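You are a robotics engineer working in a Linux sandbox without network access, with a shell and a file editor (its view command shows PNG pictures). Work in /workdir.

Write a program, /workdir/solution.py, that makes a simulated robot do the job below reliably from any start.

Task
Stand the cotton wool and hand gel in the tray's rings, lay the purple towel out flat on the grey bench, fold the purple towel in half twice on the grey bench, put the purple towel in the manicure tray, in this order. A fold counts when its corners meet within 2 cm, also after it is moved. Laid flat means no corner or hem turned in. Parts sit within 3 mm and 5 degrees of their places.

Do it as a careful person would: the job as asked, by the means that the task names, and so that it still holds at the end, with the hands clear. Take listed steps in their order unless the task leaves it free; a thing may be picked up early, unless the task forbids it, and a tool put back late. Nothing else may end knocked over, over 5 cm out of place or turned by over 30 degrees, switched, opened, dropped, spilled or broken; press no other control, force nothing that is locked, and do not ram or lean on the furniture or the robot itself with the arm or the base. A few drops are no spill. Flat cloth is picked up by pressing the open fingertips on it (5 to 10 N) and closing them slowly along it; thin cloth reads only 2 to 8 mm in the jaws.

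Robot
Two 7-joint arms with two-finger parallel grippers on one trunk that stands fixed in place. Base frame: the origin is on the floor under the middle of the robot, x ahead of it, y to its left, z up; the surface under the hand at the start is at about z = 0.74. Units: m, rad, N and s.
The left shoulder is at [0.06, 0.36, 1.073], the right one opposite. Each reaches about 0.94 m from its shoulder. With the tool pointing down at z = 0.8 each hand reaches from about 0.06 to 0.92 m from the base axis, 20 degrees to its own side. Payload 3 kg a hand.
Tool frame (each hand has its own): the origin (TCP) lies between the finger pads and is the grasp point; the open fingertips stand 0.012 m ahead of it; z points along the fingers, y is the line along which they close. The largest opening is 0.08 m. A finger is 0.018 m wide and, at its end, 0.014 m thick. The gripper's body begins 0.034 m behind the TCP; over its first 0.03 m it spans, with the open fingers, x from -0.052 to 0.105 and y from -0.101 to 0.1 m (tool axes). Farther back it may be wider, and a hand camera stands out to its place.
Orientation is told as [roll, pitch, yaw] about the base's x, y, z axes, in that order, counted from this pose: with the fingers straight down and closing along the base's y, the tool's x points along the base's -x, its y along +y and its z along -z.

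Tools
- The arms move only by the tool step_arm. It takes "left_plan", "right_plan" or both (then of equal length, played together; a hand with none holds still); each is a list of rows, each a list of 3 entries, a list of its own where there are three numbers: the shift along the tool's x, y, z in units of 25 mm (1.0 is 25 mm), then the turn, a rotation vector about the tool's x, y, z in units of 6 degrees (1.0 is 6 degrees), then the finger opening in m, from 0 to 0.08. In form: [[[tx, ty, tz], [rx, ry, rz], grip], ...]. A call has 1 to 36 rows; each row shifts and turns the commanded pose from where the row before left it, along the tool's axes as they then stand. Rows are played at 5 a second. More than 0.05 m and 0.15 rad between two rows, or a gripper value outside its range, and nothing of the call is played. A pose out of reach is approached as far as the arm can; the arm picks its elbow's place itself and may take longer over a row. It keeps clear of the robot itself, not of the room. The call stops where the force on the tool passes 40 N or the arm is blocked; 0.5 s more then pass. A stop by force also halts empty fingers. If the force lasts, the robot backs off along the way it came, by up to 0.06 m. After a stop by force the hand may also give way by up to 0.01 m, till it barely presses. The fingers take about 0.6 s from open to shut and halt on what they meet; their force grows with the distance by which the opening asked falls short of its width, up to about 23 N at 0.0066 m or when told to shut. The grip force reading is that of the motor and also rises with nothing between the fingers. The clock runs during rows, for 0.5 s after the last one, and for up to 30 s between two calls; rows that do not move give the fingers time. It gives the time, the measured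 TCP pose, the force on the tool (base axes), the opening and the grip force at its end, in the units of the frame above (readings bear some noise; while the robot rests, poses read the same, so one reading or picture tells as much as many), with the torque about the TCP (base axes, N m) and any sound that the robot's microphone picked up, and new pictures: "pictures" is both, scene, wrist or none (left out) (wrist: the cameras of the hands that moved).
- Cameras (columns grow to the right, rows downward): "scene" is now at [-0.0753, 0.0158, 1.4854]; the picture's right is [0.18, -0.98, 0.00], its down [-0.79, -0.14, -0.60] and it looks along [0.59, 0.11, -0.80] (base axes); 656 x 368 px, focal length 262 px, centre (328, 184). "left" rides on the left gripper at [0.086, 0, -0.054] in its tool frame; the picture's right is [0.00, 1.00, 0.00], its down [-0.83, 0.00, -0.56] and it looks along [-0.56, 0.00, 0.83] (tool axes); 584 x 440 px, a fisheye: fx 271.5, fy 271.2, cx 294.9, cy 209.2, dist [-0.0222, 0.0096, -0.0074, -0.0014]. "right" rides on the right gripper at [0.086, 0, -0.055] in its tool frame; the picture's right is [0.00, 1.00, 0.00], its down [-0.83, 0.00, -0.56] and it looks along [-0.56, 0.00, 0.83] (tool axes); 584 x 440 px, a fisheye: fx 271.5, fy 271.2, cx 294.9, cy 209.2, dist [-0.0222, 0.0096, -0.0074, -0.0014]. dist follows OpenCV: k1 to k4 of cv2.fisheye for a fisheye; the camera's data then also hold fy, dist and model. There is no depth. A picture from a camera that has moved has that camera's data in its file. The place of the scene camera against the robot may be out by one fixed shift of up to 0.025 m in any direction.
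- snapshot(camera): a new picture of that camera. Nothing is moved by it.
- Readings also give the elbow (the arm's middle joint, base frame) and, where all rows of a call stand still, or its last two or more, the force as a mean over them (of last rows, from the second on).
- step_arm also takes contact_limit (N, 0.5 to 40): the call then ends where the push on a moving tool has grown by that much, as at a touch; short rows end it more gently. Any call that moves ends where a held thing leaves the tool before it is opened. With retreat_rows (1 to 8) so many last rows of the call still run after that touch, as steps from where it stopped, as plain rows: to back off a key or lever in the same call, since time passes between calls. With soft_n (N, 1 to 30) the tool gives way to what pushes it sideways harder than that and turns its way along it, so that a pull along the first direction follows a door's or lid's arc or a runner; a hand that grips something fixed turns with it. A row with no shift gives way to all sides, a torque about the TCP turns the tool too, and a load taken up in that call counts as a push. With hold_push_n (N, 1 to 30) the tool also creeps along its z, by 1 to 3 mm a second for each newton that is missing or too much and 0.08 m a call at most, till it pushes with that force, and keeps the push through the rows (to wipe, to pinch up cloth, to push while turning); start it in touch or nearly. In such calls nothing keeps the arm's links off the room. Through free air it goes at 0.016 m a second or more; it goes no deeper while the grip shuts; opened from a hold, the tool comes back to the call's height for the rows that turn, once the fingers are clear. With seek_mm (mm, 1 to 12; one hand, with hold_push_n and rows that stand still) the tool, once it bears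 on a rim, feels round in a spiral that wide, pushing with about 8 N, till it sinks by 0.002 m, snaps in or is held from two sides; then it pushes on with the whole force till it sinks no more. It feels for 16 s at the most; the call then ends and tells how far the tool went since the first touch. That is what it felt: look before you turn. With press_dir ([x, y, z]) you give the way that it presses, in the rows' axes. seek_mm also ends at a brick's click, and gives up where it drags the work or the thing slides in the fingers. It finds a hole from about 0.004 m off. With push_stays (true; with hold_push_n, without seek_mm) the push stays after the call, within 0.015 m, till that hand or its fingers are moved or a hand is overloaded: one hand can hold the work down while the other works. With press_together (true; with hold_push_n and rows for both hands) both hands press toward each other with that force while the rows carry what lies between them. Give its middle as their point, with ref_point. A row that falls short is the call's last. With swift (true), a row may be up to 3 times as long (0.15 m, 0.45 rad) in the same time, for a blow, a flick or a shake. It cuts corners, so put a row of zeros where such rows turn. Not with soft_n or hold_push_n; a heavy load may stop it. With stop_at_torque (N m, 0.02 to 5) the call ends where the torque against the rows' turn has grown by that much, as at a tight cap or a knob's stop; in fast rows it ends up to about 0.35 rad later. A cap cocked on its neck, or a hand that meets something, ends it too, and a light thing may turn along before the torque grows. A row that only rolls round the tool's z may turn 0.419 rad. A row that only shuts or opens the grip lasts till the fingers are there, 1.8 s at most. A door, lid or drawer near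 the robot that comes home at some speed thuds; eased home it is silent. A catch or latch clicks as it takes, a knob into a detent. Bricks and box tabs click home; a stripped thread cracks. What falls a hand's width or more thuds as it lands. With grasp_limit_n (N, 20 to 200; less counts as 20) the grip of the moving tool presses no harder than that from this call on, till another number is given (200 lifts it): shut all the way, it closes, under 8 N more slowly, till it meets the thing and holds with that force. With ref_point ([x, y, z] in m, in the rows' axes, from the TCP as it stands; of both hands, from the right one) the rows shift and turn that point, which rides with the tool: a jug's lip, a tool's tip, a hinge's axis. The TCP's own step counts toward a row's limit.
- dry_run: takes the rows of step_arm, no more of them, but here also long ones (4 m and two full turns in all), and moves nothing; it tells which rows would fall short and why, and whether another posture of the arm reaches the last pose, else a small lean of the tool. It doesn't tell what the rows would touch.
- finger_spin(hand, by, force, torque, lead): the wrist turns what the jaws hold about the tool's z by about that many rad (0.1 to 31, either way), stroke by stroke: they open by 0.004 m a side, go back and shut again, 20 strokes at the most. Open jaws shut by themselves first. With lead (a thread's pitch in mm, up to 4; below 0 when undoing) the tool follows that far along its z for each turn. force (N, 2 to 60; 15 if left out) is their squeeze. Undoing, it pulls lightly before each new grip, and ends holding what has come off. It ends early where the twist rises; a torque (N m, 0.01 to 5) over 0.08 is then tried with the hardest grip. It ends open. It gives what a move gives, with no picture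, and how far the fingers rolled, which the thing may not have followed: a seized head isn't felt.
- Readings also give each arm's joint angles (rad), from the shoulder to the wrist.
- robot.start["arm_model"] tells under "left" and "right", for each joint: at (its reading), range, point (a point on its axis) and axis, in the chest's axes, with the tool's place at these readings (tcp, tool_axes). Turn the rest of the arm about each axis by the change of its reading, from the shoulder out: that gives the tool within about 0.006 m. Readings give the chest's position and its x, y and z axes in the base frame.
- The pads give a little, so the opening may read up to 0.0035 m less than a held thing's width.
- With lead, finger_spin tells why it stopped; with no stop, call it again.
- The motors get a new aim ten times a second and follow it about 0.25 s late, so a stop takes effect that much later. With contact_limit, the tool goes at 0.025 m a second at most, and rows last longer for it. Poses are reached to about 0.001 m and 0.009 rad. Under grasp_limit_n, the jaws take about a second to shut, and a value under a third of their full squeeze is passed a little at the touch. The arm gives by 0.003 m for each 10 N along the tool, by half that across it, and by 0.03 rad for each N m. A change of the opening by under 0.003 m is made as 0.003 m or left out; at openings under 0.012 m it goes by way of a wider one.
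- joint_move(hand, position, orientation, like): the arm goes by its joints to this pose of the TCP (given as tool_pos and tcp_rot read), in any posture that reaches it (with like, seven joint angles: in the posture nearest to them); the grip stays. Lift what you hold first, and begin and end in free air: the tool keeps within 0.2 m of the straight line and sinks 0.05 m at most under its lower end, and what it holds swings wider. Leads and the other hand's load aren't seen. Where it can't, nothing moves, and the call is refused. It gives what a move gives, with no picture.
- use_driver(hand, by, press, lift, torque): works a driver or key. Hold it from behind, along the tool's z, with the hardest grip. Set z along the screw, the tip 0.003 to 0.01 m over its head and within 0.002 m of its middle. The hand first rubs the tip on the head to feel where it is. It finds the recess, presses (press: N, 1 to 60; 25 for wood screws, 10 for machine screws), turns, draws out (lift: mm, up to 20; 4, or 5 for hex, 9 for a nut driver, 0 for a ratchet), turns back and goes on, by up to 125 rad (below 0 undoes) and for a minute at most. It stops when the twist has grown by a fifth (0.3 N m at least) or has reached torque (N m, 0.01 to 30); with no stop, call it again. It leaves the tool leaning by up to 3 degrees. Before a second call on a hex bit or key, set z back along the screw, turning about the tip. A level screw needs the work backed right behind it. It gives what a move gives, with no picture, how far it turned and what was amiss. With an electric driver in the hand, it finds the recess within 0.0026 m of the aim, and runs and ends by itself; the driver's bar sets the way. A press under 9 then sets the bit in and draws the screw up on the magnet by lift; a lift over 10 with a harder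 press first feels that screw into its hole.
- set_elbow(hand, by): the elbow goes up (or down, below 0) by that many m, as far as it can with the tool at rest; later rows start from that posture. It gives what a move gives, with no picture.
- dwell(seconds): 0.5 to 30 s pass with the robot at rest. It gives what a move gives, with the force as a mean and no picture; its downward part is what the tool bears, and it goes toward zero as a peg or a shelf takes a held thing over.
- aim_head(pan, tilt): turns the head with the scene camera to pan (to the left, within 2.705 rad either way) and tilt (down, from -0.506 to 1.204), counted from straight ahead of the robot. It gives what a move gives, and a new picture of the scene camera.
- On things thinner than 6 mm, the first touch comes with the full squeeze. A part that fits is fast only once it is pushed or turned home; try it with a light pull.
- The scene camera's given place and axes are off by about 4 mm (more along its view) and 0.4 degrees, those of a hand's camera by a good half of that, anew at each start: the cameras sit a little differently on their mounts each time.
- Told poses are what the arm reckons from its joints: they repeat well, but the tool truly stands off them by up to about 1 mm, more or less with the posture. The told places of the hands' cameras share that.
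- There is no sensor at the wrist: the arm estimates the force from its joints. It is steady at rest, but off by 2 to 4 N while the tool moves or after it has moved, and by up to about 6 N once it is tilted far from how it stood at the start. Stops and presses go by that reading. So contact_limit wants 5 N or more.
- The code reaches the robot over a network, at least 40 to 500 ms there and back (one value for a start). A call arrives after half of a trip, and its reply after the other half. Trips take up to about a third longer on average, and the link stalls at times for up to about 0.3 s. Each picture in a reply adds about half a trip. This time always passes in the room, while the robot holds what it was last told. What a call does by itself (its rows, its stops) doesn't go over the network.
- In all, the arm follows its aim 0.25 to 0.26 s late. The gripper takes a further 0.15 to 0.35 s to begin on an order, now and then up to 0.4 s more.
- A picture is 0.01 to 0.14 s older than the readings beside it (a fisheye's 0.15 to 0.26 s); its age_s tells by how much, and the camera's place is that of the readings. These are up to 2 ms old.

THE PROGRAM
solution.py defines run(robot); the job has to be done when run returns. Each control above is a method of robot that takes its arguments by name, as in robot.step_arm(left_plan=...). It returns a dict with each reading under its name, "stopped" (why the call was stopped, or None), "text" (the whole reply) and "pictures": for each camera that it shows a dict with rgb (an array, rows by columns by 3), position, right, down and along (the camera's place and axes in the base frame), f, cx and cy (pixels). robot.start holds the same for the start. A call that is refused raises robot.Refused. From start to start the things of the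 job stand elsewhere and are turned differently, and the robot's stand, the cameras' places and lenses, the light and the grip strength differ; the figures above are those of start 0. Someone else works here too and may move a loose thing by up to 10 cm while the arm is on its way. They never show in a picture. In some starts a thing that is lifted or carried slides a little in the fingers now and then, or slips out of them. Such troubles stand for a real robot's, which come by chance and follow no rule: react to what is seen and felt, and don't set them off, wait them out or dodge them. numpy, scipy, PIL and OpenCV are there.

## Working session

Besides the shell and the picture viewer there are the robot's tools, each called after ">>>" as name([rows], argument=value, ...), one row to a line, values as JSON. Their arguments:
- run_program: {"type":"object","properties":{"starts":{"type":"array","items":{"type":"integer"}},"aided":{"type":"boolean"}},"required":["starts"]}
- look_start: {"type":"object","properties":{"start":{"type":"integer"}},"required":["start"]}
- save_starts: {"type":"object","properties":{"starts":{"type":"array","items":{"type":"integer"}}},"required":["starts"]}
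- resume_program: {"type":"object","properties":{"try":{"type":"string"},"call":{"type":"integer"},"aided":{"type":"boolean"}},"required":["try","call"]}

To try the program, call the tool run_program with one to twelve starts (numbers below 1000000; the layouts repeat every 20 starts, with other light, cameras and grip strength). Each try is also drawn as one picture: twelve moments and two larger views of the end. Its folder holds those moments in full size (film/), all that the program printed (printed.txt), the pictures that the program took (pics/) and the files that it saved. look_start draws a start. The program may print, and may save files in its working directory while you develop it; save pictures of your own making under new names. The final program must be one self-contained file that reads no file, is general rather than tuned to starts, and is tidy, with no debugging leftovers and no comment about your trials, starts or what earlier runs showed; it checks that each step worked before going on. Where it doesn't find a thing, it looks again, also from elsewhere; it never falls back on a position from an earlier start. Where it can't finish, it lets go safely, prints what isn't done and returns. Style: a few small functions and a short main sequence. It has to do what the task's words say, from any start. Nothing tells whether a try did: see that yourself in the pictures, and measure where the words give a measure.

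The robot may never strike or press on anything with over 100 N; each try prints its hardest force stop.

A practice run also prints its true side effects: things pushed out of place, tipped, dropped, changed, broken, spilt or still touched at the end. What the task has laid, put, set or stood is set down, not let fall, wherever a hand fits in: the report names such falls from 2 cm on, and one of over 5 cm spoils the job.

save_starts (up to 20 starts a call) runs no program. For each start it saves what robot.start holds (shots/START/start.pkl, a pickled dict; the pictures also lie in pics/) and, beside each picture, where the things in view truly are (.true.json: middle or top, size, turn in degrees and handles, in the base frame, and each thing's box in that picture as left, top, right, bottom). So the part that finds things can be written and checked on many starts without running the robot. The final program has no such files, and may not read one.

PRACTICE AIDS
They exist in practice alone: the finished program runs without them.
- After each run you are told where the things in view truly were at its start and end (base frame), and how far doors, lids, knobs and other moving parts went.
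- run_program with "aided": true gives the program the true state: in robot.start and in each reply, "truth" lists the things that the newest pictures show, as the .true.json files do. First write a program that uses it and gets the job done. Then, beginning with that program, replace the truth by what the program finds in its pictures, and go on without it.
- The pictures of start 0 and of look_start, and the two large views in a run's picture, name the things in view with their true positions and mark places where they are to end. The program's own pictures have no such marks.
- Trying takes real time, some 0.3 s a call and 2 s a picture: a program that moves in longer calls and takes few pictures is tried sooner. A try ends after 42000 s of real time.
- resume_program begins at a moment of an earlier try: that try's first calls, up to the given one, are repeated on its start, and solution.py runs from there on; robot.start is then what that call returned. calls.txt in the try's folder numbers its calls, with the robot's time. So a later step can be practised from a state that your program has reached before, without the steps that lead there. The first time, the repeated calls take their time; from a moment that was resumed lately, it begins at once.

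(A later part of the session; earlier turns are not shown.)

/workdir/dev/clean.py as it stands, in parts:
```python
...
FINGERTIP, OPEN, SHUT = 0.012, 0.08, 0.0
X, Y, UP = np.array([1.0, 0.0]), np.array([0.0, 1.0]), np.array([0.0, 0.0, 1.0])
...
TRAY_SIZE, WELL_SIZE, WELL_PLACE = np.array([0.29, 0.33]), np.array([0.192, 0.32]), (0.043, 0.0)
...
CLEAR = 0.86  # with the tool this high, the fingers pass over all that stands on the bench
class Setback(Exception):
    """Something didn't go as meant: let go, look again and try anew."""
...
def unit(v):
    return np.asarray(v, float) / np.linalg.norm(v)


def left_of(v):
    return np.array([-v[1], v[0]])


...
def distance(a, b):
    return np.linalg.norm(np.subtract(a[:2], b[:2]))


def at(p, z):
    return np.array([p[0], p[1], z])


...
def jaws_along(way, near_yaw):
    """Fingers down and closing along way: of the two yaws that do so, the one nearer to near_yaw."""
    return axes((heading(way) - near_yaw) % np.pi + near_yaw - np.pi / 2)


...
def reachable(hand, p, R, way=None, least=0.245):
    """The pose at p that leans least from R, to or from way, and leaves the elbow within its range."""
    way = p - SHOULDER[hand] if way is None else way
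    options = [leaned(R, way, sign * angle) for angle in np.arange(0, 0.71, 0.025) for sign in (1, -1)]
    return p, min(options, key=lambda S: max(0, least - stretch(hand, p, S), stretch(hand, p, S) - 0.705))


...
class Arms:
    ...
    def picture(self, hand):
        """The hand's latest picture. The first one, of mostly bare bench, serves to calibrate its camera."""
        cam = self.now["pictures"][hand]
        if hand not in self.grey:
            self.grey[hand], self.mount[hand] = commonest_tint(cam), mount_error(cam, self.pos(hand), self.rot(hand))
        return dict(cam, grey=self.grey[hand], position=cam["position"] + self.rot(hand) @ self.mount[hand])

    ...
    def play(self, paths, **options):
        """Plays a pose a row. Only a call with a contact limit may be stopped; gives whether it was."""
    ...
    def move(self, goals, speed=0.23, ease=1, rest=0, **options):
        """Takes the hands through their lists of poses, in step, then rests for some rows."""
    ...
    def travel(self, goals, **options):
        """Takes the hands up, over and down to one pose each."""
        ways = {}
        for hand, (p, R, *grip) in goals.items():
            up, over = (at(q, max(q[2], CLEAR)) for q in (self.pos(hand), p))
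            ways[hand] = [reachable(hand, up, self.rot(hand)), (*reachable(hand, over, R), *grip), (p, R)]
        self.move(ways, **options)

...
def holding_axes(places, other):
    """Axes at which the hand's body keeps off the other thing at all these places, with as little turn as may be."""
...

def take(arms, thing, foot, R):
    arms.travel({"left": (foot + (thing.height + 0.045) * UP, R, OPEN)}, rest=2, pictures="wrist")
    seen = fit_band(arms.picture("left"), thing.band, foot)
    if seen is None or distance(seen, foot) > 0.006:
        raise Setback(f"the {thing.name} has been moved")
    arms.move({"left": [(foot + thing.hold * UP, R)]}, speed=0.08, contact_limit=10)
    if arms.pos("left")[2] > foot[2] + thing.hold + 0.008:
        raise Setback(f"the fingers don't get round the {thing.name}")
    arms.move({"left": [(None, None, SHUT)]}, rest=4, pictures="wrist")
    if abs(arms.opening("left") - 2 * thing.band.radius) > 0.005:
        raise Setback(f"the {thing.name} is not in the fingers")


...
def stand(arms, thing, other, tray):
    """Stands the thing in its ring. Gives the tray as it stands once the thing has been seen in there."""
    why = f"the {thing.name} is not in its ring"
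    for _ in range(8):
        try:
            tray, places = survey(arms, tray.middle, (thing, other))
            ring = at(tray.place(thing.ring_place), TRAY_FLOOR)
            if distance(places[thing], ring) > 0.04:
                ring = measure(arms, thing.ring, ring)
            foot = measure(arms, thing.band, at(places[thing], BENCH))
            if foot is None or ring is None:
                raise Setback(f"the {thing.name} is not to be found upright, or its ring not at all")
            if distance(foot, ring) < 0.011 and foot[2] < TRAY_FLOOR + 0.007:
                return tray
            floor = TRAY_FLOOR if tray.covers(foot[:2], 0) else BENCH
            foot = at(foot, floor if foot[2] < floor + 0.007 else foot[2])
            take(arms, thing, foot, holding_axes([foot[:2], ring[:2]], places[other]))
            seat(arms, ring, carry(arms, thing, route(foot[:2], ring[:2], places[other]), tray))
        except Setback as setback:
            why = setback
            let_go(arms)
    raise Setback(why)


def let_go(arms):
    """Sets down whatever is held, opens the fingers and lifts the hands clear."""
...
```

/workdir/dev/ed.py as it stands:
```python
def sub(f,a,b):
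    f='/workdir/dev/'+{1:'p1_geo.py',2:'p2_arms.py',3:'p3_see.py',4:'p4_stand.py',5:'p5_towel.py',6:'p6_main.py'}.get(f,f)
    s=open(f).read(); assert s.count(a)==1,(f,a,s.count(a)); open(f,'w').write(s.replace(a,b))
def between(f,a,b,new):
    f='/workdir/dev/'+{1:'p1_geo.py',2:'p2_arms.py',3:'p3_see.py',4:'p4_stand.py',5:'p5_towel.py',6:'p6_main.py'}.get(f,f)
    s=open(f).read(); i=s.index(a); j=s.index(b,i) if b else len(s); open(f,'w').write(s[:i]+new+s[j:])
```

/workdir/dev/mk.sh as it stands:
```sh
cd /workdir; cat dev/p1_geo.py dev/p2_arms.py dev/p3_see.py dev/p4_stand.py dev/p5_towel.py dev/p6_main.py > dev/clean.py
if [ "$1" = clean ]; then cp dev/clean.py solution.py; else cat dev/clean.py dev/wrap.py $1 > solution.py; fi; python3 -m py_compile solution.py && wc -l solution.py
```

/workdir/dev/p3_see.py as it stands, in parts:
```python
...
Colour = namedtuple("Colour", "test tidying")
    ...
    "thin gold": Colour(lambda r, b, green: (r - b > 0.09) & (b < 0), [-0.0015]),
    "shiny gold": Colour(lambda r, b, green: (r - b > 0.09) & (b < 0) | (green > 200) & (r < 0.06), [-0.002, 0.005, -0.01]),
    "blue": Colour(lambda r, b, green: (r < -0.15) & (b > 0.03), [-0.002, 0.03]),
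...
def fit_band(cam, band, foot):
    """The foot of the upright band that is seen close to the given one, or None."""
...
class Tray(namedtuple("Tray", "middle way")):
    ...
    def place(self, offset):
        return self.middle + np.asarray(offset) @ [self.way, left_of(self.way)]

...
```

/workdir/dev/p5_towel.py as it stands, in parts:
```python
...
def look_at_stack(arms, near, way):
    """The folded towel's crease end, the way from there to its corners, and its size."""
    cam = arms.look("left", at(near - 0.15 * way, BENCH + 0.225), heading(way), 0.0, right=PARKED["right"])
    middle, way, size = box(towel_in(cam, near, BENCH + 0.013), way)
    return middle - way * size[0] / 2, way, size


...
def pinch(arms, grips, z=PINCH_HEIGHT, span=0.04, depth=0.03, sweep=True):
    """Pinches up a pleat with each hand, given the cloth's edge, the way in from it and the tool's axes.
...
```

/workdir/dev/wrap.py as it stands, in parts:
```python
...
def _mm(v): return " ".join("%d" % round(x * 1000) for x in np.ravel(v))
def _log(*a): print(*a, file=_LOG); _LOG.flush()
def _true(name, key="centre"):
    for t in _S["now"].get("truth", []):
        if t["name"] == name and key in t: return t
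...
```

```bash
cd /workdir && python3 - <<'E'
exec(open('/workdir/dev/ed.py').read())
sub(3,'''Colour(lambda r, b, green: (r - b > 0.09) & (b < 0) | (green > 200) & (r < 0.06), [-0.002, 0.005, -0.01]),''',
'''Colour(lambda r, b, green: (r - b > 0.09) & (b < 0) | (green > 178) & ((r < 0.06) | (b < 0.02)), [-0.01]),''')
between(4,'def take(','    arms.move({"left": [(foot + thing.hold','''def take(arms, thing, foot, R, settled):
    """Grips the thing, after a last look at it unless it has twice been found in the same place."""
    arms.travel({"left": (foot + (thing.height + 0.045) * UP, R, OPEN)}, rest=2, pictures="wrist")
    seen = fit_band(arms.picture("left"), thing.band, foot)
    if (not settled if seen is None else distance(seen, foot) > 0.007):
        raise Setback(f"the {thing.name} has been moved")
''')
sub(4,'''    why = f"the {thing.name} is not in its ring"
''','''    why, before = f"the {thing.name} is not in its ring", np.zeros(2)
''')
sub(4,'''            take(arms, thing, foot, holding_axes([foot[:2], ring[:2]], places[other]))
''','''            settled, before = distance(foot, before) < 0.003, foot
            take(arms, thing, foot, holding_axes([foot[:2], ring[:2]], places[other]), settled)
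''')
E
cat > dev/x0.py <<'E'

TRAYS = np.array([[0.489, 0.246], [0.558, 0.272], [0.559, 0.149], [0.504, 0.308], [0.477, 0.251], [0.454, 0.253], [0.557, 0.162], [0.534, 0.255], [0.497, 0.242], [0.438, 0.243], [0.464, 0.257], [0.438, 0.243], [0.466, 0.263], [0.433, 0.148], [0.492, 0.364], [0.491, 0.269], [0.485, 0.268], [0.476, 0.2], [0.509, 0.267], [0.481, 0.247]])
def _layout(robot):
    c = next(t for t in robot.start["truth"] if t["name"] == "manicure tray" and "centre" in t)["centre"][:2]
    return int(np.argmin(np.linalg.norm(TRAYS - c, axis=1)))
def _K(): return np.array(_true("purple towel")["own_corners"])
def _rel(way):
    K = _K(); d = K[[3, 0, 1], :2] - K[2, :2]
    return "a %s c %s M %d" % (_mm(d @ way), _mm(d @ left_of(way)), 1000 * np.linalg.norm(K[:, None, :2] - K[None, :, :2], axis=2).max())
E
cat dev/x0.py > dev/x1.py; cat >> dev/x1.py <<'E'
_stow = stow
COMBOS = [(m, z) for z in (0.762, 0.759) for m in (0.018, 0.04, 0.029, 0.052)]
def _trial(arms, near, way, margin, z):
    crease, way, size = look_at_stack(arms, near, way)
    span, R, r0 = 0.06, jaws_along(way, -np.pi / 2), _rel(way)
    mid = crease + (margin + span / 2) * way
    frm = (_K()[2, :2] - mid) @ way
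    arms.travel({"left": reachable("left", at(mid, CLEAR), R)})
    o = pinch(arms, {"left": (mid, way, R)}, z, span, span / 2, sweep=False)
    def pose(s, z, grip=None): return *reachable("left", at(mid + s * way, z), R, way), grip
    arms.move({"left": [pose(-0.01, 0.795), pose(-0.035, 0.825), pose(-0.07, 0.81), pose(-0.085, 0.785), pose(-0.07, 0.772)]}, speed=0.07, ease=2)
    arms.play({"left": [pose(-0.062 - opening / 2, 0.772, opening) for opening in [*np.linspace(0.016, span, 7)[1:], span, span]]})
    arms.move({"left": [pose(-0.095, 0.81), pose(-0.07, 0.88)]}, speed=0.1, pictures="wrist")
    _log("TRIAL m%d z%d from%d o%.1f" % (margin * 1000, z * 1000, frm * 1000, o * 1000), r0, ">", _rel(way))
    return crease + 0.04 * way, way
def stow(arms, near, tray):
    global MARGIN, PZ
    k, way = [1, 3, 4, 6, 7, 8, 10, 12, 13, 14, 15, 16, 17, 18, 19, 0, 2, 5, 9, 11].index(_layout(arms.robot)), X
    for j in range(2):
        try: near, way = _trial(arms, near, way, *COMBOS[(k + 3 * j) % 8])
        except Setback as e: _log("TRIAL failed", COMBOS[(k + 3 * j) % 8], str(e)[:80]); let_go(arms)
    MARGIN, PZ = COMBOS[(k + 6) % 8]; _log("TRIAL real", MARGIN, PZ)
    _stow(arms, near, tray); _log("TRIAL end", _rel(unit(_K()[2, :2] - tray.place(WELL_PLACE)) @ (lambda o: np.outer(o, o))(left_of(tray.way)) / 0.85))
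E
sh dev/mk.sh dev/x1.py && python3 dev/fake2.py
```

```text
866 solution.py
seconds [183, 166, 181, 163, 162, 176, 161, 166, 166, 164, 163, 165, 163, 159, 165, 165, 164, 188, 166, 162]
('fold_across', 'right') 2 ['14:d0.706-0.717 y56..56', '14:d0.696-0.710 y57..59']
```

>>> run_program(starts=[161,163,164,166,167,168,170,172,173,174,175,176], aided=true)

```text
start 161: the program ran to its end; ended at 252 s after 94 calls; force stops 0; side effects: none; picture: runs/024_start161/film.png
truly, at the start (base frame, m): manicure tray middle [0.558, 0.271, 0.75], turned -90.0 degrees; cotton wool jar middle [0.533, 0.51, 0.774], turned -100.0 degrees; hand gel bottle middle [0.43, 0.478, 0.784], turned -106.0 degrees; purple towel middle [0.51, -0.134, 0.76], its own corners [[0.564, -0.098, 0.743], [0.498, -0.03, 0.743], [0.402, -0.053, 0.745], [0.455, -0.313, 0.753]], 35% lying open; grey bench top [0.647, -0.31, 0.74], turned 90.0 degrees; manicure tray top [0.559, 0.228, 0.744], turned 90.0 degrees; yellow powder jar middle [0.611, -0.39, 0.761], turned -90.0 degrees; green lacquer bottle middle [0.676, -0.39, 0.774], turned -90.0 degrees; black powder jar middle [0.546, -0.39, 0.761], turned -90.0 degrees; red lacquer bottle middle [0.741, -0.39, 0.774], turned -90.0 degrees; beige powder jar middle [0.611, -0.455, 0.761], turned -90.0 degrees; orange lacquer bottle middle [0.676, -0.455, 0.774], turned -90.0 degrees; purple powder jar middle [0.546, -0.455, 0.761], turned -90.0 degrees; blue lacquer bottle middle [0.741, -0.455, 0.774], turned -90.0 degrees; stepped side middle [0.639, -0.519, 0.801], turned -90.0 degrees; stepped side middle [0.639, -0.571, 0.801], turned -90.0 degrees
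truly, at the end (base frame, m): manicure tray middle [0.559, 0.271, 0.75], turned -90.0 degrees; cotton wool jar middle [0.617, 0.372, 0.778], turned -100.0 degrees; hand gel bottle middle [0.499, 0.37, 0.788], turned -106.0 degrees; purple towel middle [0.508, 0.225, 0.76], its own corners [[0.613, 0.278, 0.761], [0.6, 0.282, 0.766], [0.607, 0.286, 0.747], [0.609, 0.283, 0.759]], 21% lying open; grey bench top [0.647, -0.31, 0.74], turned 90.0 degrees; manicure tray top [0.559, 0.228, 0.744], turned 90.0 degrees; purple powder jar middle [0.546, -0.455, 0.761], turned -90.0 degrees; black powder jar middle [0.546, -0.39, 0.761], turned -90.0 degrees; beige powder jar middle [0.611, -0.455, 0.761], turned -90.0 degrees; stepped side middle [0.639, -0.519, 0.801], turned -90.0 degrees; yellow powder jar middle [0.611, -0.39, 0.761], turned -90.0 degrees; stepped side middle [0.639, -0.571, 0.801], turned -90.0 degrees; slotted block middle [0.639, -0.545, 0.748], turned -90.0 degrees; orange lacquer bottle middle [0.676, -0.455, 0.774], turned -90.0 degrees; silver glitter pot middle [0.551, -0.665, 0.753], turned -90.0 degrees; green lacquer bottle middle [0.676, -0.39, 0.774], turned -90.0 degrees

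start 163: the program ran to its end; ended at 219 s after 93 calls; force stops 0; side effects: none; picture: runs/024_start163/film.png
truly, at the start (base frame, m): manicure tray middle [0.504, 0.308, 0.75], turned -96.0 degrees; cotton wool jar middle [0.5, 0.557, 0.774], turned -74.0 degrees; hand gel bottle middle [0.411, 0.505, 0.784], turned -104.0 degrees; purple towel middle [0.499, -0.025, 0.761], its own corners [[0.56, 0.004, 0.743], [0.517, 0.081, 0.743], [0.413, 0.075, 0.745], [0.415, -0.188, 0.753]], 33% lying open; grey bench top [0.647, -0.26, 0.74], turned 90.0 degrees; manicure tray top [0.5, 0.265, 0.744], turned 84.0 degrees; black powder jar middle [0.546, -0.34, 0.761], turned -90.0 degrees; yellow powder jar middle [0.611, -0.34, 0.761], turned -90.0 degrees; green lacquer bottle middle [0.676, -0.34, 0.774], turned -90.0 degrees; purple powder jar middle [0.546, -0.405, 0.761], turned -90.0 degrees
truly, at the end (base frame, m): manicure tray middle [0.504, 0.308, 0.75], turned -96.0 degrees; cotton wool jar middle [0.574, 0.401, 0.778], turned -74.0 degrees; hand gel bottle middle [0.455, 0.414, 0.788], turned -105.0 degrees; purple towel middle [0.466, 0.261, 0.764], its own corners [[0.568, 0.289, 0.763], [0.557, 0.314, 0.768], [0.568, 0.297, 0.747], [0.565, 0.297, 0.763]], 20% lying open; grey bench top [0.647, -0.26, 0.74], turned 90.0 degrees; manicure tray top [0.5, 0.265, 0.744], turned 84.0 degrees; purple powder jar middle [0.546, -0.405, 0.761], turned -90.0 degrees; stepped side middle [0.639, -0.469, 0.801], turned -90.0 degrees; stepped side middle [0.639, -0.521, 0.801], turned -90.0 degrees; beige powder jar middle [0.611, -0.405, 0.761], turned -90.0 degrees; black powder jar middle [0.546, -0.34, 0.761], turned -90.0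 degrees; silver glitter pot middle [0.551, -0.615, 0.753], turned -90.0 degrees; slotted block middle [0.639, -0.495, 0.748], turned -90.0 degrees; yellow powder jar middle [0.611, -0.34, 0.761], turned -90.0 degrees; orange lacquer bottle middle [0.676, -0.405, 0.774], turned -90.0 degrees; gold glitter pot middle [0.551, -0.685, 0.753], turned -90.0 degrees

start 164: the program ran to its end; ended at 334 s after 119 calls; force stops 0; side effects: none; picture: runs/024_start164/film.png
truly, at the start (base frame, m): manicure tray middle [0.477, 0.251, 0.75], turned -93.0 degrees; cotton wool jar middle [0.539, 0.506, 0.774], turned -76.0 degrees; hand gel bottle middle [0.425, 0.469, 0.784], turned -102.0 degrees; purple towel middle [0.506, -0.052, 0.761], its own corners [[0.56, -0.017, 0.743], [0.492, 0.046, 0.743], [0.395, 0.027, 0.748], [0.457, -0.232, 0.75]], 33% lying open; grey bench top [0.647, -0.31, 0.74], turned 90.0 degrees; manicure tray top [0.475, 0.208, 0.744], turned 87.0 degrees; yellow powder jar middle [0.611, -0.39, 0.761], turned -90.0 degrees; green lacquer bottle middle [0.676, -0.39, 0.774], turned -90.0 degrees; black powder jar middle [0.546, -0.39, 0.761], turned -90.0 degrees; red lacquer bottle middle [0.741, -0.39, 0.774], turned -90.0 degrees; beige powder jar middle [0.611, -0.455, 0.761], turned -90.0 degrees; orange lacquer bottle middle [0.676, -0.455, 0.774], turned -90.0 degrees; purple powder jar middle [0.546, -0.455, 0.761], turned -90.0 degrees; blue lacquer bottle middle [0.741, -0.455, 0.774], turned -90.0 degrees; stepped side middle [0.639, -0.519, 0.801], turned -90.0 degrees
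truly, at the end (base frame, m): manicure tray middle [0.477, 0.251, 0.75], turned -93.0 degrees; cotton wool jar middle [0.542, 0.349, 0.778], turned -75.0 degrees; hand gel bottle middle [0.422, 0.355, 0.788], turned -103.0 degrees; purple towel middle [0.667, -0.134, 0.755], its own corners [[0.765, -0.075, 0.743], [0.737, 0.034, 0.743], [0.741, -0.284, 0.743], [0.735, -0.287, 0.753]], 33% lying open; grey bench top [0.647, -0.31, 0.74], turned 90.0 degrees; manicure tray top [0.475, 0.208, 0.744], turned 87.0 degrees; green lacquer bottle middle [0.676, -0.39, 0.774], turned -90.0 degrees; red lacquer bottle middle [0.741, -0.39, 0.774], turned -90.0 degrees; yellow powder jar middle [0.611, -0.39, 0.761], turned -90.0 degrees; black powder jar middle [0.546, -0.39, 0.761], turned -90.0 degrees; orange lacquer bottle middle [0.676, -0.455, 0.774], turned -90.0 degrees; blue lacquer bottle middle [0.741, -0.455, 0.774], turned -90.0 degrees; beige powder jar middle [0.611, -0.455, 0.761], turned -90.0 degrees; purple powder jar middle [0.546, -0.455, 0.761], turned -90.0 degrees; stepped side middle [0.639, -0.519, 0.801], turned -90.0 degrees; rack nut middle [0.771, -0.52, 0.746], turned -90.0 degrees
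Not done: lay out and fold the towel; put the towel in the tray (the towel did not come to lie as it should)

start 166: the program ran to its end; ended at 268 s after 102 calls; force stops 0; side effects: none; picture: runs/024_start166/film.png
truly, at the start (base frame, m): manicure tray middle [0.557, 0.162, 0.75], turned -89.0 degrees; cotton wool jar middle [0.534, 0.401, 0.774], turned -88.0 degrees; hand gel bottle middle [0.409, 0.373, 0.784], turned -86.0 degrees; purple towel middle [0.527, -0.268, 0.761], its own corners [[0.584, -0.23, 0.743], [0.516, -0.168, 0.743], [0.412, -0.191, 0.761], [0.474, -0.444, 0.753]], 33% lying open; grey bench top [0.647, -0.41, 0.74], turned 90.0 degrees; manicure tray top [0.557, 0.119, 0.744], turned 91.0 degrees; black powder jar middle [0.546, -0.49, 0.761], turned -90.0 degrees; yellow powder jar middle [0.611, -0.49, 0.761], turned -90.0 degrees; purple powder jar middle [0.546, -0.555, 0.761], turned -90.0 degrees; green lacquer bottle middle [0.676, -0.49, 0.774], turned -90.0 degrees; beige powder jar middle [0.611, -0.555, 0.761], turned -90.0 degrees; orange lacquer bottle middle [0.676, -0.555, 0.774], turned -90.0 degrees; red lacquer bottle middle [0.741, -0.49, 0.774], turned -90.0 degrees
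truly, at the end (base frame, m): manicure tray middle [0.556, 0.162, 0.75], turned -89.0 degrees; cotton wool jar middle [0.614, 0.264, 0.778], turned -86.0 degrees; hand gel bottle middle [0.494, 0.261, 0.788], turned -86.0 degrees; purple towel middle [0.694, -0.216, 0.755], its own corners [[0.797, -0.143, 0.743], [0.772, -0.061, 0.743], [0.778, -0.369, 0.747], [0.789, -0.335, 0.743]], 33% lying open; grey bench top [0.647, -0.41, 0.74], turned 90.0 degrees; manicure tray top [0.557, 0.119, 0.744], turned 91.0 degrees; green lacquer bottle middle [0.676, -0.49, 0.774], turned -90.0 degrees; red lacquer bottle middle [0.741, -0.49, 0.774], turned -90.0 degrees; yellow powder jar middle [0.611, -0.49, 0.761], turned -90.0 degrees; black powder jar middle [0.546, -0.49, 0.761], turned -90.0 degrees; orange lacquer bottle middle [0.676, -0.555, 0.774], turned -90.0 degrees; blue lacquer bottle middle [0.741, -0.555, 0.774], turned -90.0 degrees; beige powder jar middle [0.611, -0.555, 0.761], turned -90.0 degrees; purple powder jar middle [0.546, -0.555, 0.761], turned -90.0 degrees; stepped side middle [0.639, -0.619, 0.801], turned -90.0 degrees; rack nut middle [0.771, -0.62, 0.746], turned -90.0 degrees
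Not done: lay out and fold the towel; put the towel in the tray (the towel did not come to lie as it should)

start 167: the program ran to its end; ended at 253 s after 94 calls; force stops 0; side effects: none; picture: runs/024_start167/film.png
truly, at the start (base frame, m): manicure tray middle [0.534, 0.255, 0.75], turned -101.0 degrees; cotton wool jar middle [0.536, 0.497, 0.774], turned -88.0 degrees; hand gel bottle middle [0.429, 0.493, 0.784], turned -103.0 degrees; purple towel middle [0.536, -0.093, 0.761], its own corners [[0.589, -0.059, 0.743], [0.521, 0.012, 0.743], [0.431, -0.01, 0.744], [0.477, -0.269, 0.753]], 36% lying open; grey bench top [0.647, -0.31, 0.74], turned 90.0 degrees; manicure tray top [0.526, 0.212, 0.744], turned 79.0 degrees; green lacquer bottle middle [0.676, -0.39, 0.774], turned -90.0 degrees; yellow powder jar middle [0.611, -0.39, 0.761], turned -90.0 degrees; black powder jar middle [0.546, -0.39, 0.761], turned -90.0 degrees; red lacquer bottle middle [0.741, -0.39, 0.774], turned -90.0 degrees; orange lacquer bottle middle [0.676, -0.455, 0.774], turned -90.0 degrees; beige powder jar middle [0.611, -0.455, 0.761], turned -90.0 degrees; purple powder jar middle [0.546, -0.455, 0.761], turned -90.0 degrees; blue lacquer bottle middle [0.741, -0.455, 0.774], turned -90.0 degrees; stepped side middle [0.639, -0.519, 0.801], turned -90.0 degrees; slotted block middle [0.639, -0.545, 0.748], turned -90.0 degrees
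truly, at the end (base frame, m): manicure tray middle [0.534, 0.255, 0.75], turned -101.0 degrees; cotton wool jar middle [0.611, 0.342, 0.778], turned -88.0 degrees; hand gel bottle middle [0.494, 0.364, 0.788], turned -103.0 degrees; purple towel middle [0.457, 0.228, 0.765], its own corners [[0.552, 0.262, 0.761], [0.527, 0.279, 0.765], [0.549, 0.276, 0.747], [0.551, 0.271, 0.76]], 18% lying open; grey bench top [0.647, -0.31, 0.74], turned 90.0 degrees; manicure tray top [0.526, 0.212, 0.744], turned 79.0 degrees; purple powder jar middle [0.546, -0.455, 0.761], turned -90.0 degrees; black powder jar middle [0.546, -0.39, 0.761], turned -90.0 degrees; beige powder jar middle [0.611, -0.455, 0.761], turned -90.0 degrees; stepped side middle [0.639, -0.519, 0.801], turned -90.0 degrees; yellow powder jar middle [0.611, -0.39, 0.761], turned -90.0 degrees; stepped side middle [0.639, -0.571, 0.801], turned -90.0 degrees; slotted block middle [0.639, -0.545, 0.748], turned -90.0 degrees; orange lacquer bottle middle [0.676, -0.455, 0.774], turned -90.0 degrees; silver glitter pot middle [0.551, -0.665, 0.753], turned -90.0 degrees; green lacquer bottle middle [0.676, -0.39, 0.774], turned -90.0 degrees

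start 168: the program ran to its end; ended at 262 s after 110 calls; force stops 1, the hardest at 48 N; side effects: mt towel on the floor; picture: runs/024_start168/film.png
truly, at the start (base frame, m): manicure tray middle [0.497, 0.242, 0.75], turned -81.0 degrees; cotton wool jar middle [0.497, 0.507, 0.774], turned -90.0 degrees; hand gel bottle middle [0.431, 0.454, 0.784], turned -81.0 degrees; purple towel middle [0.455, -0.073, 0.763], its own corners [[0.521, -0.055, 0.743], [0.478, 0.027, 0.743], [0.355, 0.022, 0.745], [0.354, -0.227, 0.753]], 34% lying open; grey bench top [0.647, -0.31, 0.74], turned 90.0 degrees; manicure tray top [0.504, 0.199, 0.744], turned 99.0 degrees; green lacquer bottle middle [0.676, -0.39, 0.774], turned -90.0 degrees; red lacquer bottle middle [0.741, -0.39, 0.774], turned -90.0 degrees; yellow powder jar middle [0.611, -0.39, 0.761], turned -90.0 degrees; black powder jar middle [0.546, -0.39, 0.761], turned -90.0 degrees; orange lacquer bottle middle [0.676, -0.455, 0.774], turned -90.0 degrees; blue lacquer bottle middle [0.741, -0.455, 0.774], turned -90.0 degrees; beige powder jar middle [0.611, -0.455, 0.761], turned -90.0 degrees; purple powder jar middle [0.546, -0.455, 0.761], turned -90.0 degrees; stepped side middle [0.639, -0.519, 0.801], turned -90.0 degrees; rack nut middle [0.771, -0.52, 0.746], turned -90.0 degrees
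truly, at the end (base frame, m): manicure tray middle [0.496, 0.242, 0.75], turned -81.0 degrees; cotton wool jar middle [0.539, 0.35, 0.778], turned -91.0 degrees; hand gel bottle middle [0.422, 0.331, 0.788], turned -66.0 degrees; grey bench top [0.647, -0.31, 0.74], turned 90.0 degrees; manicure tray top [0.503, 0.199, 0.744], turned 99.0 degrees; black powder jar middle [0.546, -0.39, 0.761], turned -90.0 degrees; yellow powder jar middle [0.611, -0.39, 0.761], turned -90.0 degrees; purple powder jar middle [0.546, -0.455, 0.761], turned -90.0 degrees; green lacquer bottle middle [0.676, -0.39, 0.774], turned -90.0 degrees; beige powder jar middle [0.611, -0.455, 0.761], turned -90.0 degrees; orange lacquer bottle middle [0.676, -0.455, 0.774], turned -90.0 degrees; red lacquer bottle middle [0.741, -0.39, 0.774], turned -90.0 degrees; stepped side middle [0.639, -0.519, 0.801], turned -90.0 degrees; blue lacquer bottle middle [0.741, -0.455, 0.774], turned -90.0 degrees; slotted block middle [0.639, -0.545, 0.748], turned -90.0 degrees; stepped side middle [0.639, -0.571, 0.801], turned -90.0 degrees
Not done: lay out and fold the towel; put the towel in the tray (the towel did not come to lie as it should)

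start 170: the program ran to its end; ended at 308 s after 115 calls; force stops 0; side effects: none; picture: runs/024_start170/film.png
truly, at the start (base frame, m): manicure tray middle [0.464, 0.257, 0.75], turned -99.0 degrees; cotton wool jar middle [0.504, 0.5, 0.774], turned -93.0 degrees; hand gel bottle middle [0.411, 0.483, 0.784], turned -97.0 degrees; purple towel middle [0.486, -0.085, 0.761], its own corners [[0.553, -0.063, 0.743], [0.502, 0.017, 0.743], [0.419, 0.034, 0.758], [0.378, -0.227, 0.752]], 33% lying open; grey bench top [0.647, -0.31, 0.74], turned 90.0 degrees; manicure tray top [0.457, 0.214, 0.744], turned 81.0 degrees; black powder jar middle [0.546, -0.39, 0.761], turned -90.0 degrees; yellow powder jar middle [0.611, -0.39, 0.761], turned -90.0 degrees; green lacquer bottle middle [0.676, -0.39, 0.774], turned -90.0 degrees; red lacquer bottle middle [0.741, -0.39, 0.774], turned -90.0 degrees; purple powder jar middle [0.546, -0.455, 0.761], turned -90.0 degrees; beige powder jar middle [0.611, -0.455, 0.761], turned -90.0 degrees; orange lacquer bottle middle [0.676, -0.455, 0.774], turned -90.0 degrees; blue lacquer bottle middle [0.741, -0.455, 0.774], turned -90.0 degrees
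truly, at the end (base frame, m): manicure tray middle [0.465, 0.257, 0.75], turned -99.0 degrees; cotton wool jar middle [0.538, 0.347, 0.778], turned -87.0 degrees; hand gel bottle middle [0.42, 0.365, 0.788], turned -101.0 degrees; purple towel middle [0.449, 0.221, 0.756], its own corners [[0.564, 0.268, 0.76], [0.551, 0.277, 0.767], [0.559, 0.277, 0.747], [0.559, 0.275, 0.757]], 26% lying open; grey bench top [0.647, -0.31, 0.74], turned 90.0 degrees; manicure tray top [0.458, 0.214, 0.744], turned 81.0 degrees; purple powder jar middle [0.546, -0.455, 0.761], turned -90.0 degrees; black powder jar middle [0.546, -0.39, 0.761], turned -90.0 degrees; beige powder jar middle [0.611, -0.455, 0.761], turned -90.0 degrees; stepped side middle [0.639, -0.519, 0.801], turned -90.0 degrees; yellow powder jar middle [0.611, -0.39, 0.761], turned -90.0 degrees; stepped side middle [0.639, -0.571, 0.801], turned -90.0 degrees; slotted block middle [0.639, -0.545, 0.748], turned -90.0 degrees; orange lacquer bottle middle [0.676, -0.455, 0.774], turned -90.0 degrees; silver glitter pot middle [0.551, -0.665, 0.753], turned -90.0 degrees; green lacquer bottle middle [0.676, -0.39, 0.774], turned -90.0 degrees

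start 172: the program ran to its end; ended at 281 s after 117 calls; force stops 0; side effects: none; picture: runs/024_start172/film.png
truly, at the start (base frame, m): manicure tray middle [0.466, 0.263, 0.75], turned -83.0 degrees; cotton wool jar middle [0.49, 0.48, 0.774], turned -67.0 degrees; hand gel bottle middle [0.403, 0.467, 0.784], turned -74.0 degrees; purple towel middle [0.503, -0.045, 0.762], its own corners [[0.567, -0.014, 0.743], [0.517, 0.06, 0.743], [0.391, 0.034, 0.75], [0.421, -0.201, 0.753]], 31% lying open; grey bench top [0.647, -0.31, 0.74], turned 90.0 degrees; manicure tray top [0.471, 0.22, 0.744], turned 97.0 degrees; black powder jar middle [0.546, -0.39, 0.761], turned -90.0 degrees; yellow powder jar middle [0.611, -0.39, 0.761], turned -90.0 degrees; green lacquer bottle middle [0.676, -0.39, 0.774], turned -90.0 degrees; red lacquer bottle middle [0.741, -0.39, 0.774], turned -90.0 degrees
truly, at the end (base frame, m): manicure tray middle [0.466, 0.263, 0.75], turned -83.0 degrees; cotton wool jar middle [0.512, 0.371, 0.778], turned -68.0 degrees; hand gel bottle middle [0.394, 0.355, 0.788], turned -73.0 degrees; purple towel middle [0.435, 0.221, 0.756], its own corners [[0.533, 0.298, 0.763], [0.52, 0.301, 0.769], [0.529, 0.301, 0.747], [0.529, 0.303, 0.757]], 26% lying open; grey bench top [0.647, -0.31, 0.74], turned 90.0 degrees; manicure tray top [0.471, 0.22, 0.744], turned 97.0 degrees; purple powder jar middle [0.546, -0.455, 0.761], turned -90.0 degrees; black powder jar middle [0.546, -0.39, 0.761], turned -90.0 degrees; beige powder jar middle [0.611, -0.455, 0.761], turned -90.0 degrees; stepped side middle [0.639, -0.519, 0.801], turned -90.0 degrees; yellow powder jar middle [0.611, -0.39, 0.761], turned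 -90.0 degrees; stepped side middle [0.639, -0.571, 0.801], turned -90.0 degrees; slotted block middle [0.639, -0.545, 0.748], turned -90.0 degrees; orange lacquer bottle middle [0.676, -0.455, 0.774], turned -90.0 degrees; silver glitter pot middle [0.551, -0.665, 0.753], turned -90.0 degrees; green lacquer bottle middle [0.676, -0.39, 0.774], turned -90.0 degrees

start 173: the program ran to its end; ended at 240 s after 101 calls; force stops 0; side effects: none; picture: runs/024_start173/film.png
truly, at the start (base frame, m): manicure tray middle [0.433, 0.148, 0.75], turned -92.0 degrees; cotton wool jar middle [0.544, 0.399, 0.774], turned -103.0 degrees; hand gel bottle middle [0.41, 0.385, 0.784], turned -84.0 degrees; purple towel middle [0.547, -0.261, 0.76], its own corners [[0.598, -0.215, 0.743], [0.527, -0.156, 0.743], [0.436, -0.192, 0.76], [0.517, -0.443, 0.753]], 33% lying open; grey bench top [0.647, -0.41, 0.74], turned 90.0 degrees; manicure tray top [0.432, 0.104, 0.744], turned 88.0 degrees; black powder jar middle [0.546, -0.49, 0.761], turned -90.0 degrees; yellow powder jar middle [0.611, -0.49, 0.761], turned -90.0 degrees; green lacquer bottle middle [0.676, -0.49, 0.774], turned -90.0 degrees; purple powder jar middle [0.546, -0.555, 0.761], turned -90.0 degrees; beige powder jar middle [0.611, -0.555, 0.761], turned -90.0 degrees; red lacquer bottle middle [0.741, -0.49, 0.774], turned -90.0 degrees; orange lacquer bottle middle [0.676, -0.555, 0.774], turned -90.0 degrees; stepped side middle [0.639, -0.619, 0.801], turned -90.0 degrees; blue lacquer bottle middle [0.741, -0.555, 0.774], turned -90.0 degrees; stepped side middle [0.639, -0.671, 0.801], turned -90.0 degrees
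truly, at the end (base frame, m): manicure tray middle [0.433, 0.148, 0.75], turned -92.0 degrees; cotton wool jar middle [0.495, 0.245, 0.778], turned -103.0 degrees; hand gel bottle middle [0.377, 0.25, 0.788], turned -84.0 degrees; purple towel middle [0.394, 0.106, 0.758], its own corners [[0.504, 0.155, 0.76], [0.488, 0.173, 0.766], [0.502, 0.163, 0.747], [0.499, 0.161, 0.759]], 25% lying open; grey bench top [0.647, -0.41, 0.74], turned 90.0 degrees; manicure tray top [0.432, 0.104, 0.744], turned 88.0 degrees; black powder jar middle [0.546, -0.49, 0.761], turned -90.0 degrees; purple powder jar middle [0.546, -0.555, 0.761], turned -90.0 degrees; yellow powder jar middle [0.611, -0.49, 0.761], turned -90.0 degrees; beige powder jar middle [0.611, -0.555, 0.761], turned -90.0 degrees; green lacquer bottle middle [0.676, -0.49, 0.774], turned -90.0 degrees; stepped side middle [0.639, -0.619, 0.801], turned -90.0 degrees; orange lacquer bottle middle [0.676, -0.555, 0.774], turned -90.0 degrees; stepped side middle [0.639, -0.671, 0.801], turned -90.0 degrees; slotted block middle [0.639, -0.645, 0.748], turned -90.0 degrees; red lacquer bottle middle [0.741, -0.49, 0.774], turned -90.0 degrees

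start 174: the program ran to its end; ended at 189 s after 78 calls; force stops 0; side effects: none; picture: runs/024_start174/film.png
truly, at the start (base frame, m): manicure tray middle [0.492, 0.364, 0.75], turned -87.0 degrees; cotton wool jar middle [0.521, 0.597, 0.774], turned -116.0 degrees; hand gel bottle middle [0.422, 0.596, 0.784], turned -74.0 degrees; purple towel middle [0.518, 0.023, 0.762], its own corners [[0.58, 0.05, 0.743], [0.525, 0.125, 0.743], [0.426, 0.116, 0.744], [0.433, -0.142, 0.753]], 35% lying open; grey bench top [0.647, -0.21, 0.74], turned 90.0 degrees; manicure tray top [0.494, 0.321, 0.744], turned 93.0 degrees; yellow powder jar middle [0.611, -0.29, 0.761], turned -90.0 degrees; green lacquer bottle middle [0.676, -0.29, 0.774], turned -90.0 degrees; black powder jar middle [0.546, -0.29, 0.761], turned -90.0 degrees; red lacquer bottle middle [0.741, -0.29, 0.774], turned -90.0 degrees; beige powder jar middle [0.611, -0.355, 0.761], turned -90.0 degrees; orange lacquer bottle middle [0.676, -0.355, 0.774], turned -90.0 degrees; purple powder jar middle [0.546, -0.355, 0.761], turned -90.0 degrees
truly, at the end (base frame, m): manicure tray middle [0.492, 0.364, 0.75], turned -87.0 degrees; cotton wool jar middle [0.546, 0.469, 0.778], turned -116.0 degrees; hand gel bottle middle [0.426, 0.461, 0.788], turned -73.0 degrees; purple towel middle [0.738, 0.068, 0.752], its own corners [[0.863, 0.126, 0.743], [0.849, 0.127, 0.753], [0.826, 0.129, 0.743], [0.832, 0.127, 0.748]], 27% lying open; grey bench top [0.647, -0.21, 0.74], turned 90.0 degrees; manicure tray top [0.494, 0.321, 0.744], turned 93.0 degrees
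Not done: lay out and fold the towel; put the towel in the tray (the towel did not come to lie as it should)

start 175: the program ran to its end; ended at 226 s after 92 calls; force stops 0; side effects: none; picture: runs/024_start175/film.png
truly, at the start (base frame, m): manicure tray middle [0.491, 0.269, 0.75], turned -88.0 degrees; cotton wool jar middle [0.501, 0.473, 0.774], turned -78.0 degrees; hand gel bottle middle [0.404, 0.49, 0.784], turned -73.0 degrees; purple towel middle [0.476, -0.181, 0.761], its own corners [[0.525, -0.136, 0.743], [0.457, -0.076, 0.743], [0.359, -0.113, 0.745], [0.446, -0.361, 0.753]], 34% lying open; grey bench top [0.647, -0.31, 0.74], turned 90.0 degrees; manicure tray top [0.492, 0.225, 0.744], turned 92.0 degrees; black powder jar middle [0.546, -0.39, 0.761], turned -90.0 degrees; yellow powder jar middle [0.611, -0.39, 0.761], turned -90.0 degrees; purple powder jar middle [0.546, -0.455, 0.761], turned -90.0 degrees; green lacquer bottle middle [0.676, -0.39, 0.774], turned -90.0 degrees; beige powder jar middle [0.611, -0.455, 0.761], turned -90.0 degrees; orange lacquer bottle middle [0.676, -0.455, 0.774], turned -90.0 degrees; red lacquer bottle middle [0.741, -0.39, 0.774], turned -90.0 degrees; stepped side middle [0.639, -0.519, 0.801], turned -90.0 degrees; blue lacquer bottle middle [0.741, -0.455, 0.774], turned -90.0 degrees
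truly, at the end (base frame, m): manicure tray middle [0.491, 0.269, 0.75], turned -88.0 degrees; cotton wool jar middle [0.548, 0.371, 0.778], turned -78.0 degrees; hand gel bottle middle [0.429, 0.368, 0.788], turned -72.0 degrees; purple towel middle [0.497, 0.221, 0.757], its own corners [[0.602, 0.274, 0.761], [0.588, 0.282, 0.766], [0.628, 0.272, 0.747], [0.598, 0.275, 0.755]], 26% lying open; grey bench top [0.647, -0.31, 0.74], turned 90.0 degrees; manicure tray top [0.492, 0.225, 0.744], turned 92.0 degrees; purple powder jar middle [0.546, -0.455, 0.761], turned -90.0 degrees; black powder jar middle [0.546, -0.39, 0.761], turned -90.0 degrees; beige powder jar middle [0.611, -0.455, 0.761], turned -90.0 degrees; stepped side middle [0.639, -0.519, 0.801], turned -90.0 degrees; yellow powder jar middle [0.611, -0.39, 0.761], turned -90.0 degrees; stepped side middle [0.639, -0.571, 0.801], turned -90.0 degrees; slotted block middle [0.639, -0.545, 0.748], turned -90.0 degrees; orange lacquer bottle middle [0.676, -0.455, 0.774], turned -90.0 degrees; silver glitter pot middle [0.551, -0.665, 0.753], turned -90.0 degrees; green lacquer bottle middle [0.676, -0.39, 0.774], turned -90.0 degrees

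start 176: the program ran to its end; ended at 229 s after 92 calls; force stops 0; side effects: none; picture: runs/024_start176/film.png
truly, at the start (base frame, m): manicure tray middle [0.485, 0.268, 0.75], turned -90.0 degrees; cotton wool jar middle [0.492, 0.481, 0.774], turned -97.0 degrees; hand gel bottle middle [0.402, 0.474, 0.784], turned -60.0 degrees; purple towel middle [0.519, -0.044, 0.761], its own corners [[0.586, -0.026, 0.743], [0.543, 0.051, 0.743], [0.462, 0.066, 0.744], [0.396, -0.163, 0.754]], 31% lying open; grey bench top [0.647, -0.31, 0.74], turned 90.0 degrees; manicure tray top [0.485, 0.224, 0.744], turned 90.0 degrees; black powder jar middle [0.546, -0.39, 0.761], turned -90.0 degrees; yellow powder jar middle [0.611, -0.39, 0.761], turned -90.0 degrees
truly, at the end (base frame, m): manicure tray middle [0.485, 0.268, 0.75], turned -90.0 degrees; cotton wool jar middle [0.545, 0.368, 0.778], turned -96.0 degrees; hand gel bottle middle [0.425, 0.368, 0.788], turned -60.0 degrees; purple towel middle [0.451, 0.224, 0.76], its own corners [[0.555, 0.274, 0.764], [0.536, 0.282, 0.767], [0.55, 0.284, 0.747], [0.553, 0.282, 0.758]], 22% lying open; grey bench top [0.647, -0.31, 0.74], turned 90.0 degrees; manicure tray top [0.485, 0.224, 0.744], turned 90.0 degrees; purple powder jar middle [0.546, -0.455, 0.761], turned -90.0 degrees; black powder jar middle [0.546, -0.39, 0.761], turned -90.0 degrees; beige powder jar middle [0.611, -0.455, 0.761], turned -90.0 degrees; stepped side middle [0.639, -0.519, 0.801], turned -90.0 degrees; yellow powder jar middle [0.611, -0.39, 0.761], turned -90.0 degrees; stepped side middle [0.639, -0.571, 0.801], turned -90.0 degrees; slotted block middle [0.639, -0.545, 0.748], turned -90.0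 degrees; orange lacquer bottle middle [0.676, -0.455, 0.774], turned -90.0 degrees; silver glitter pot middle [0.551, -0.665, 0.753], turned -90.0 degrees; green lacquer bottle middle [0.676, -0.39, 0.774], turned -90.0 degrees
```

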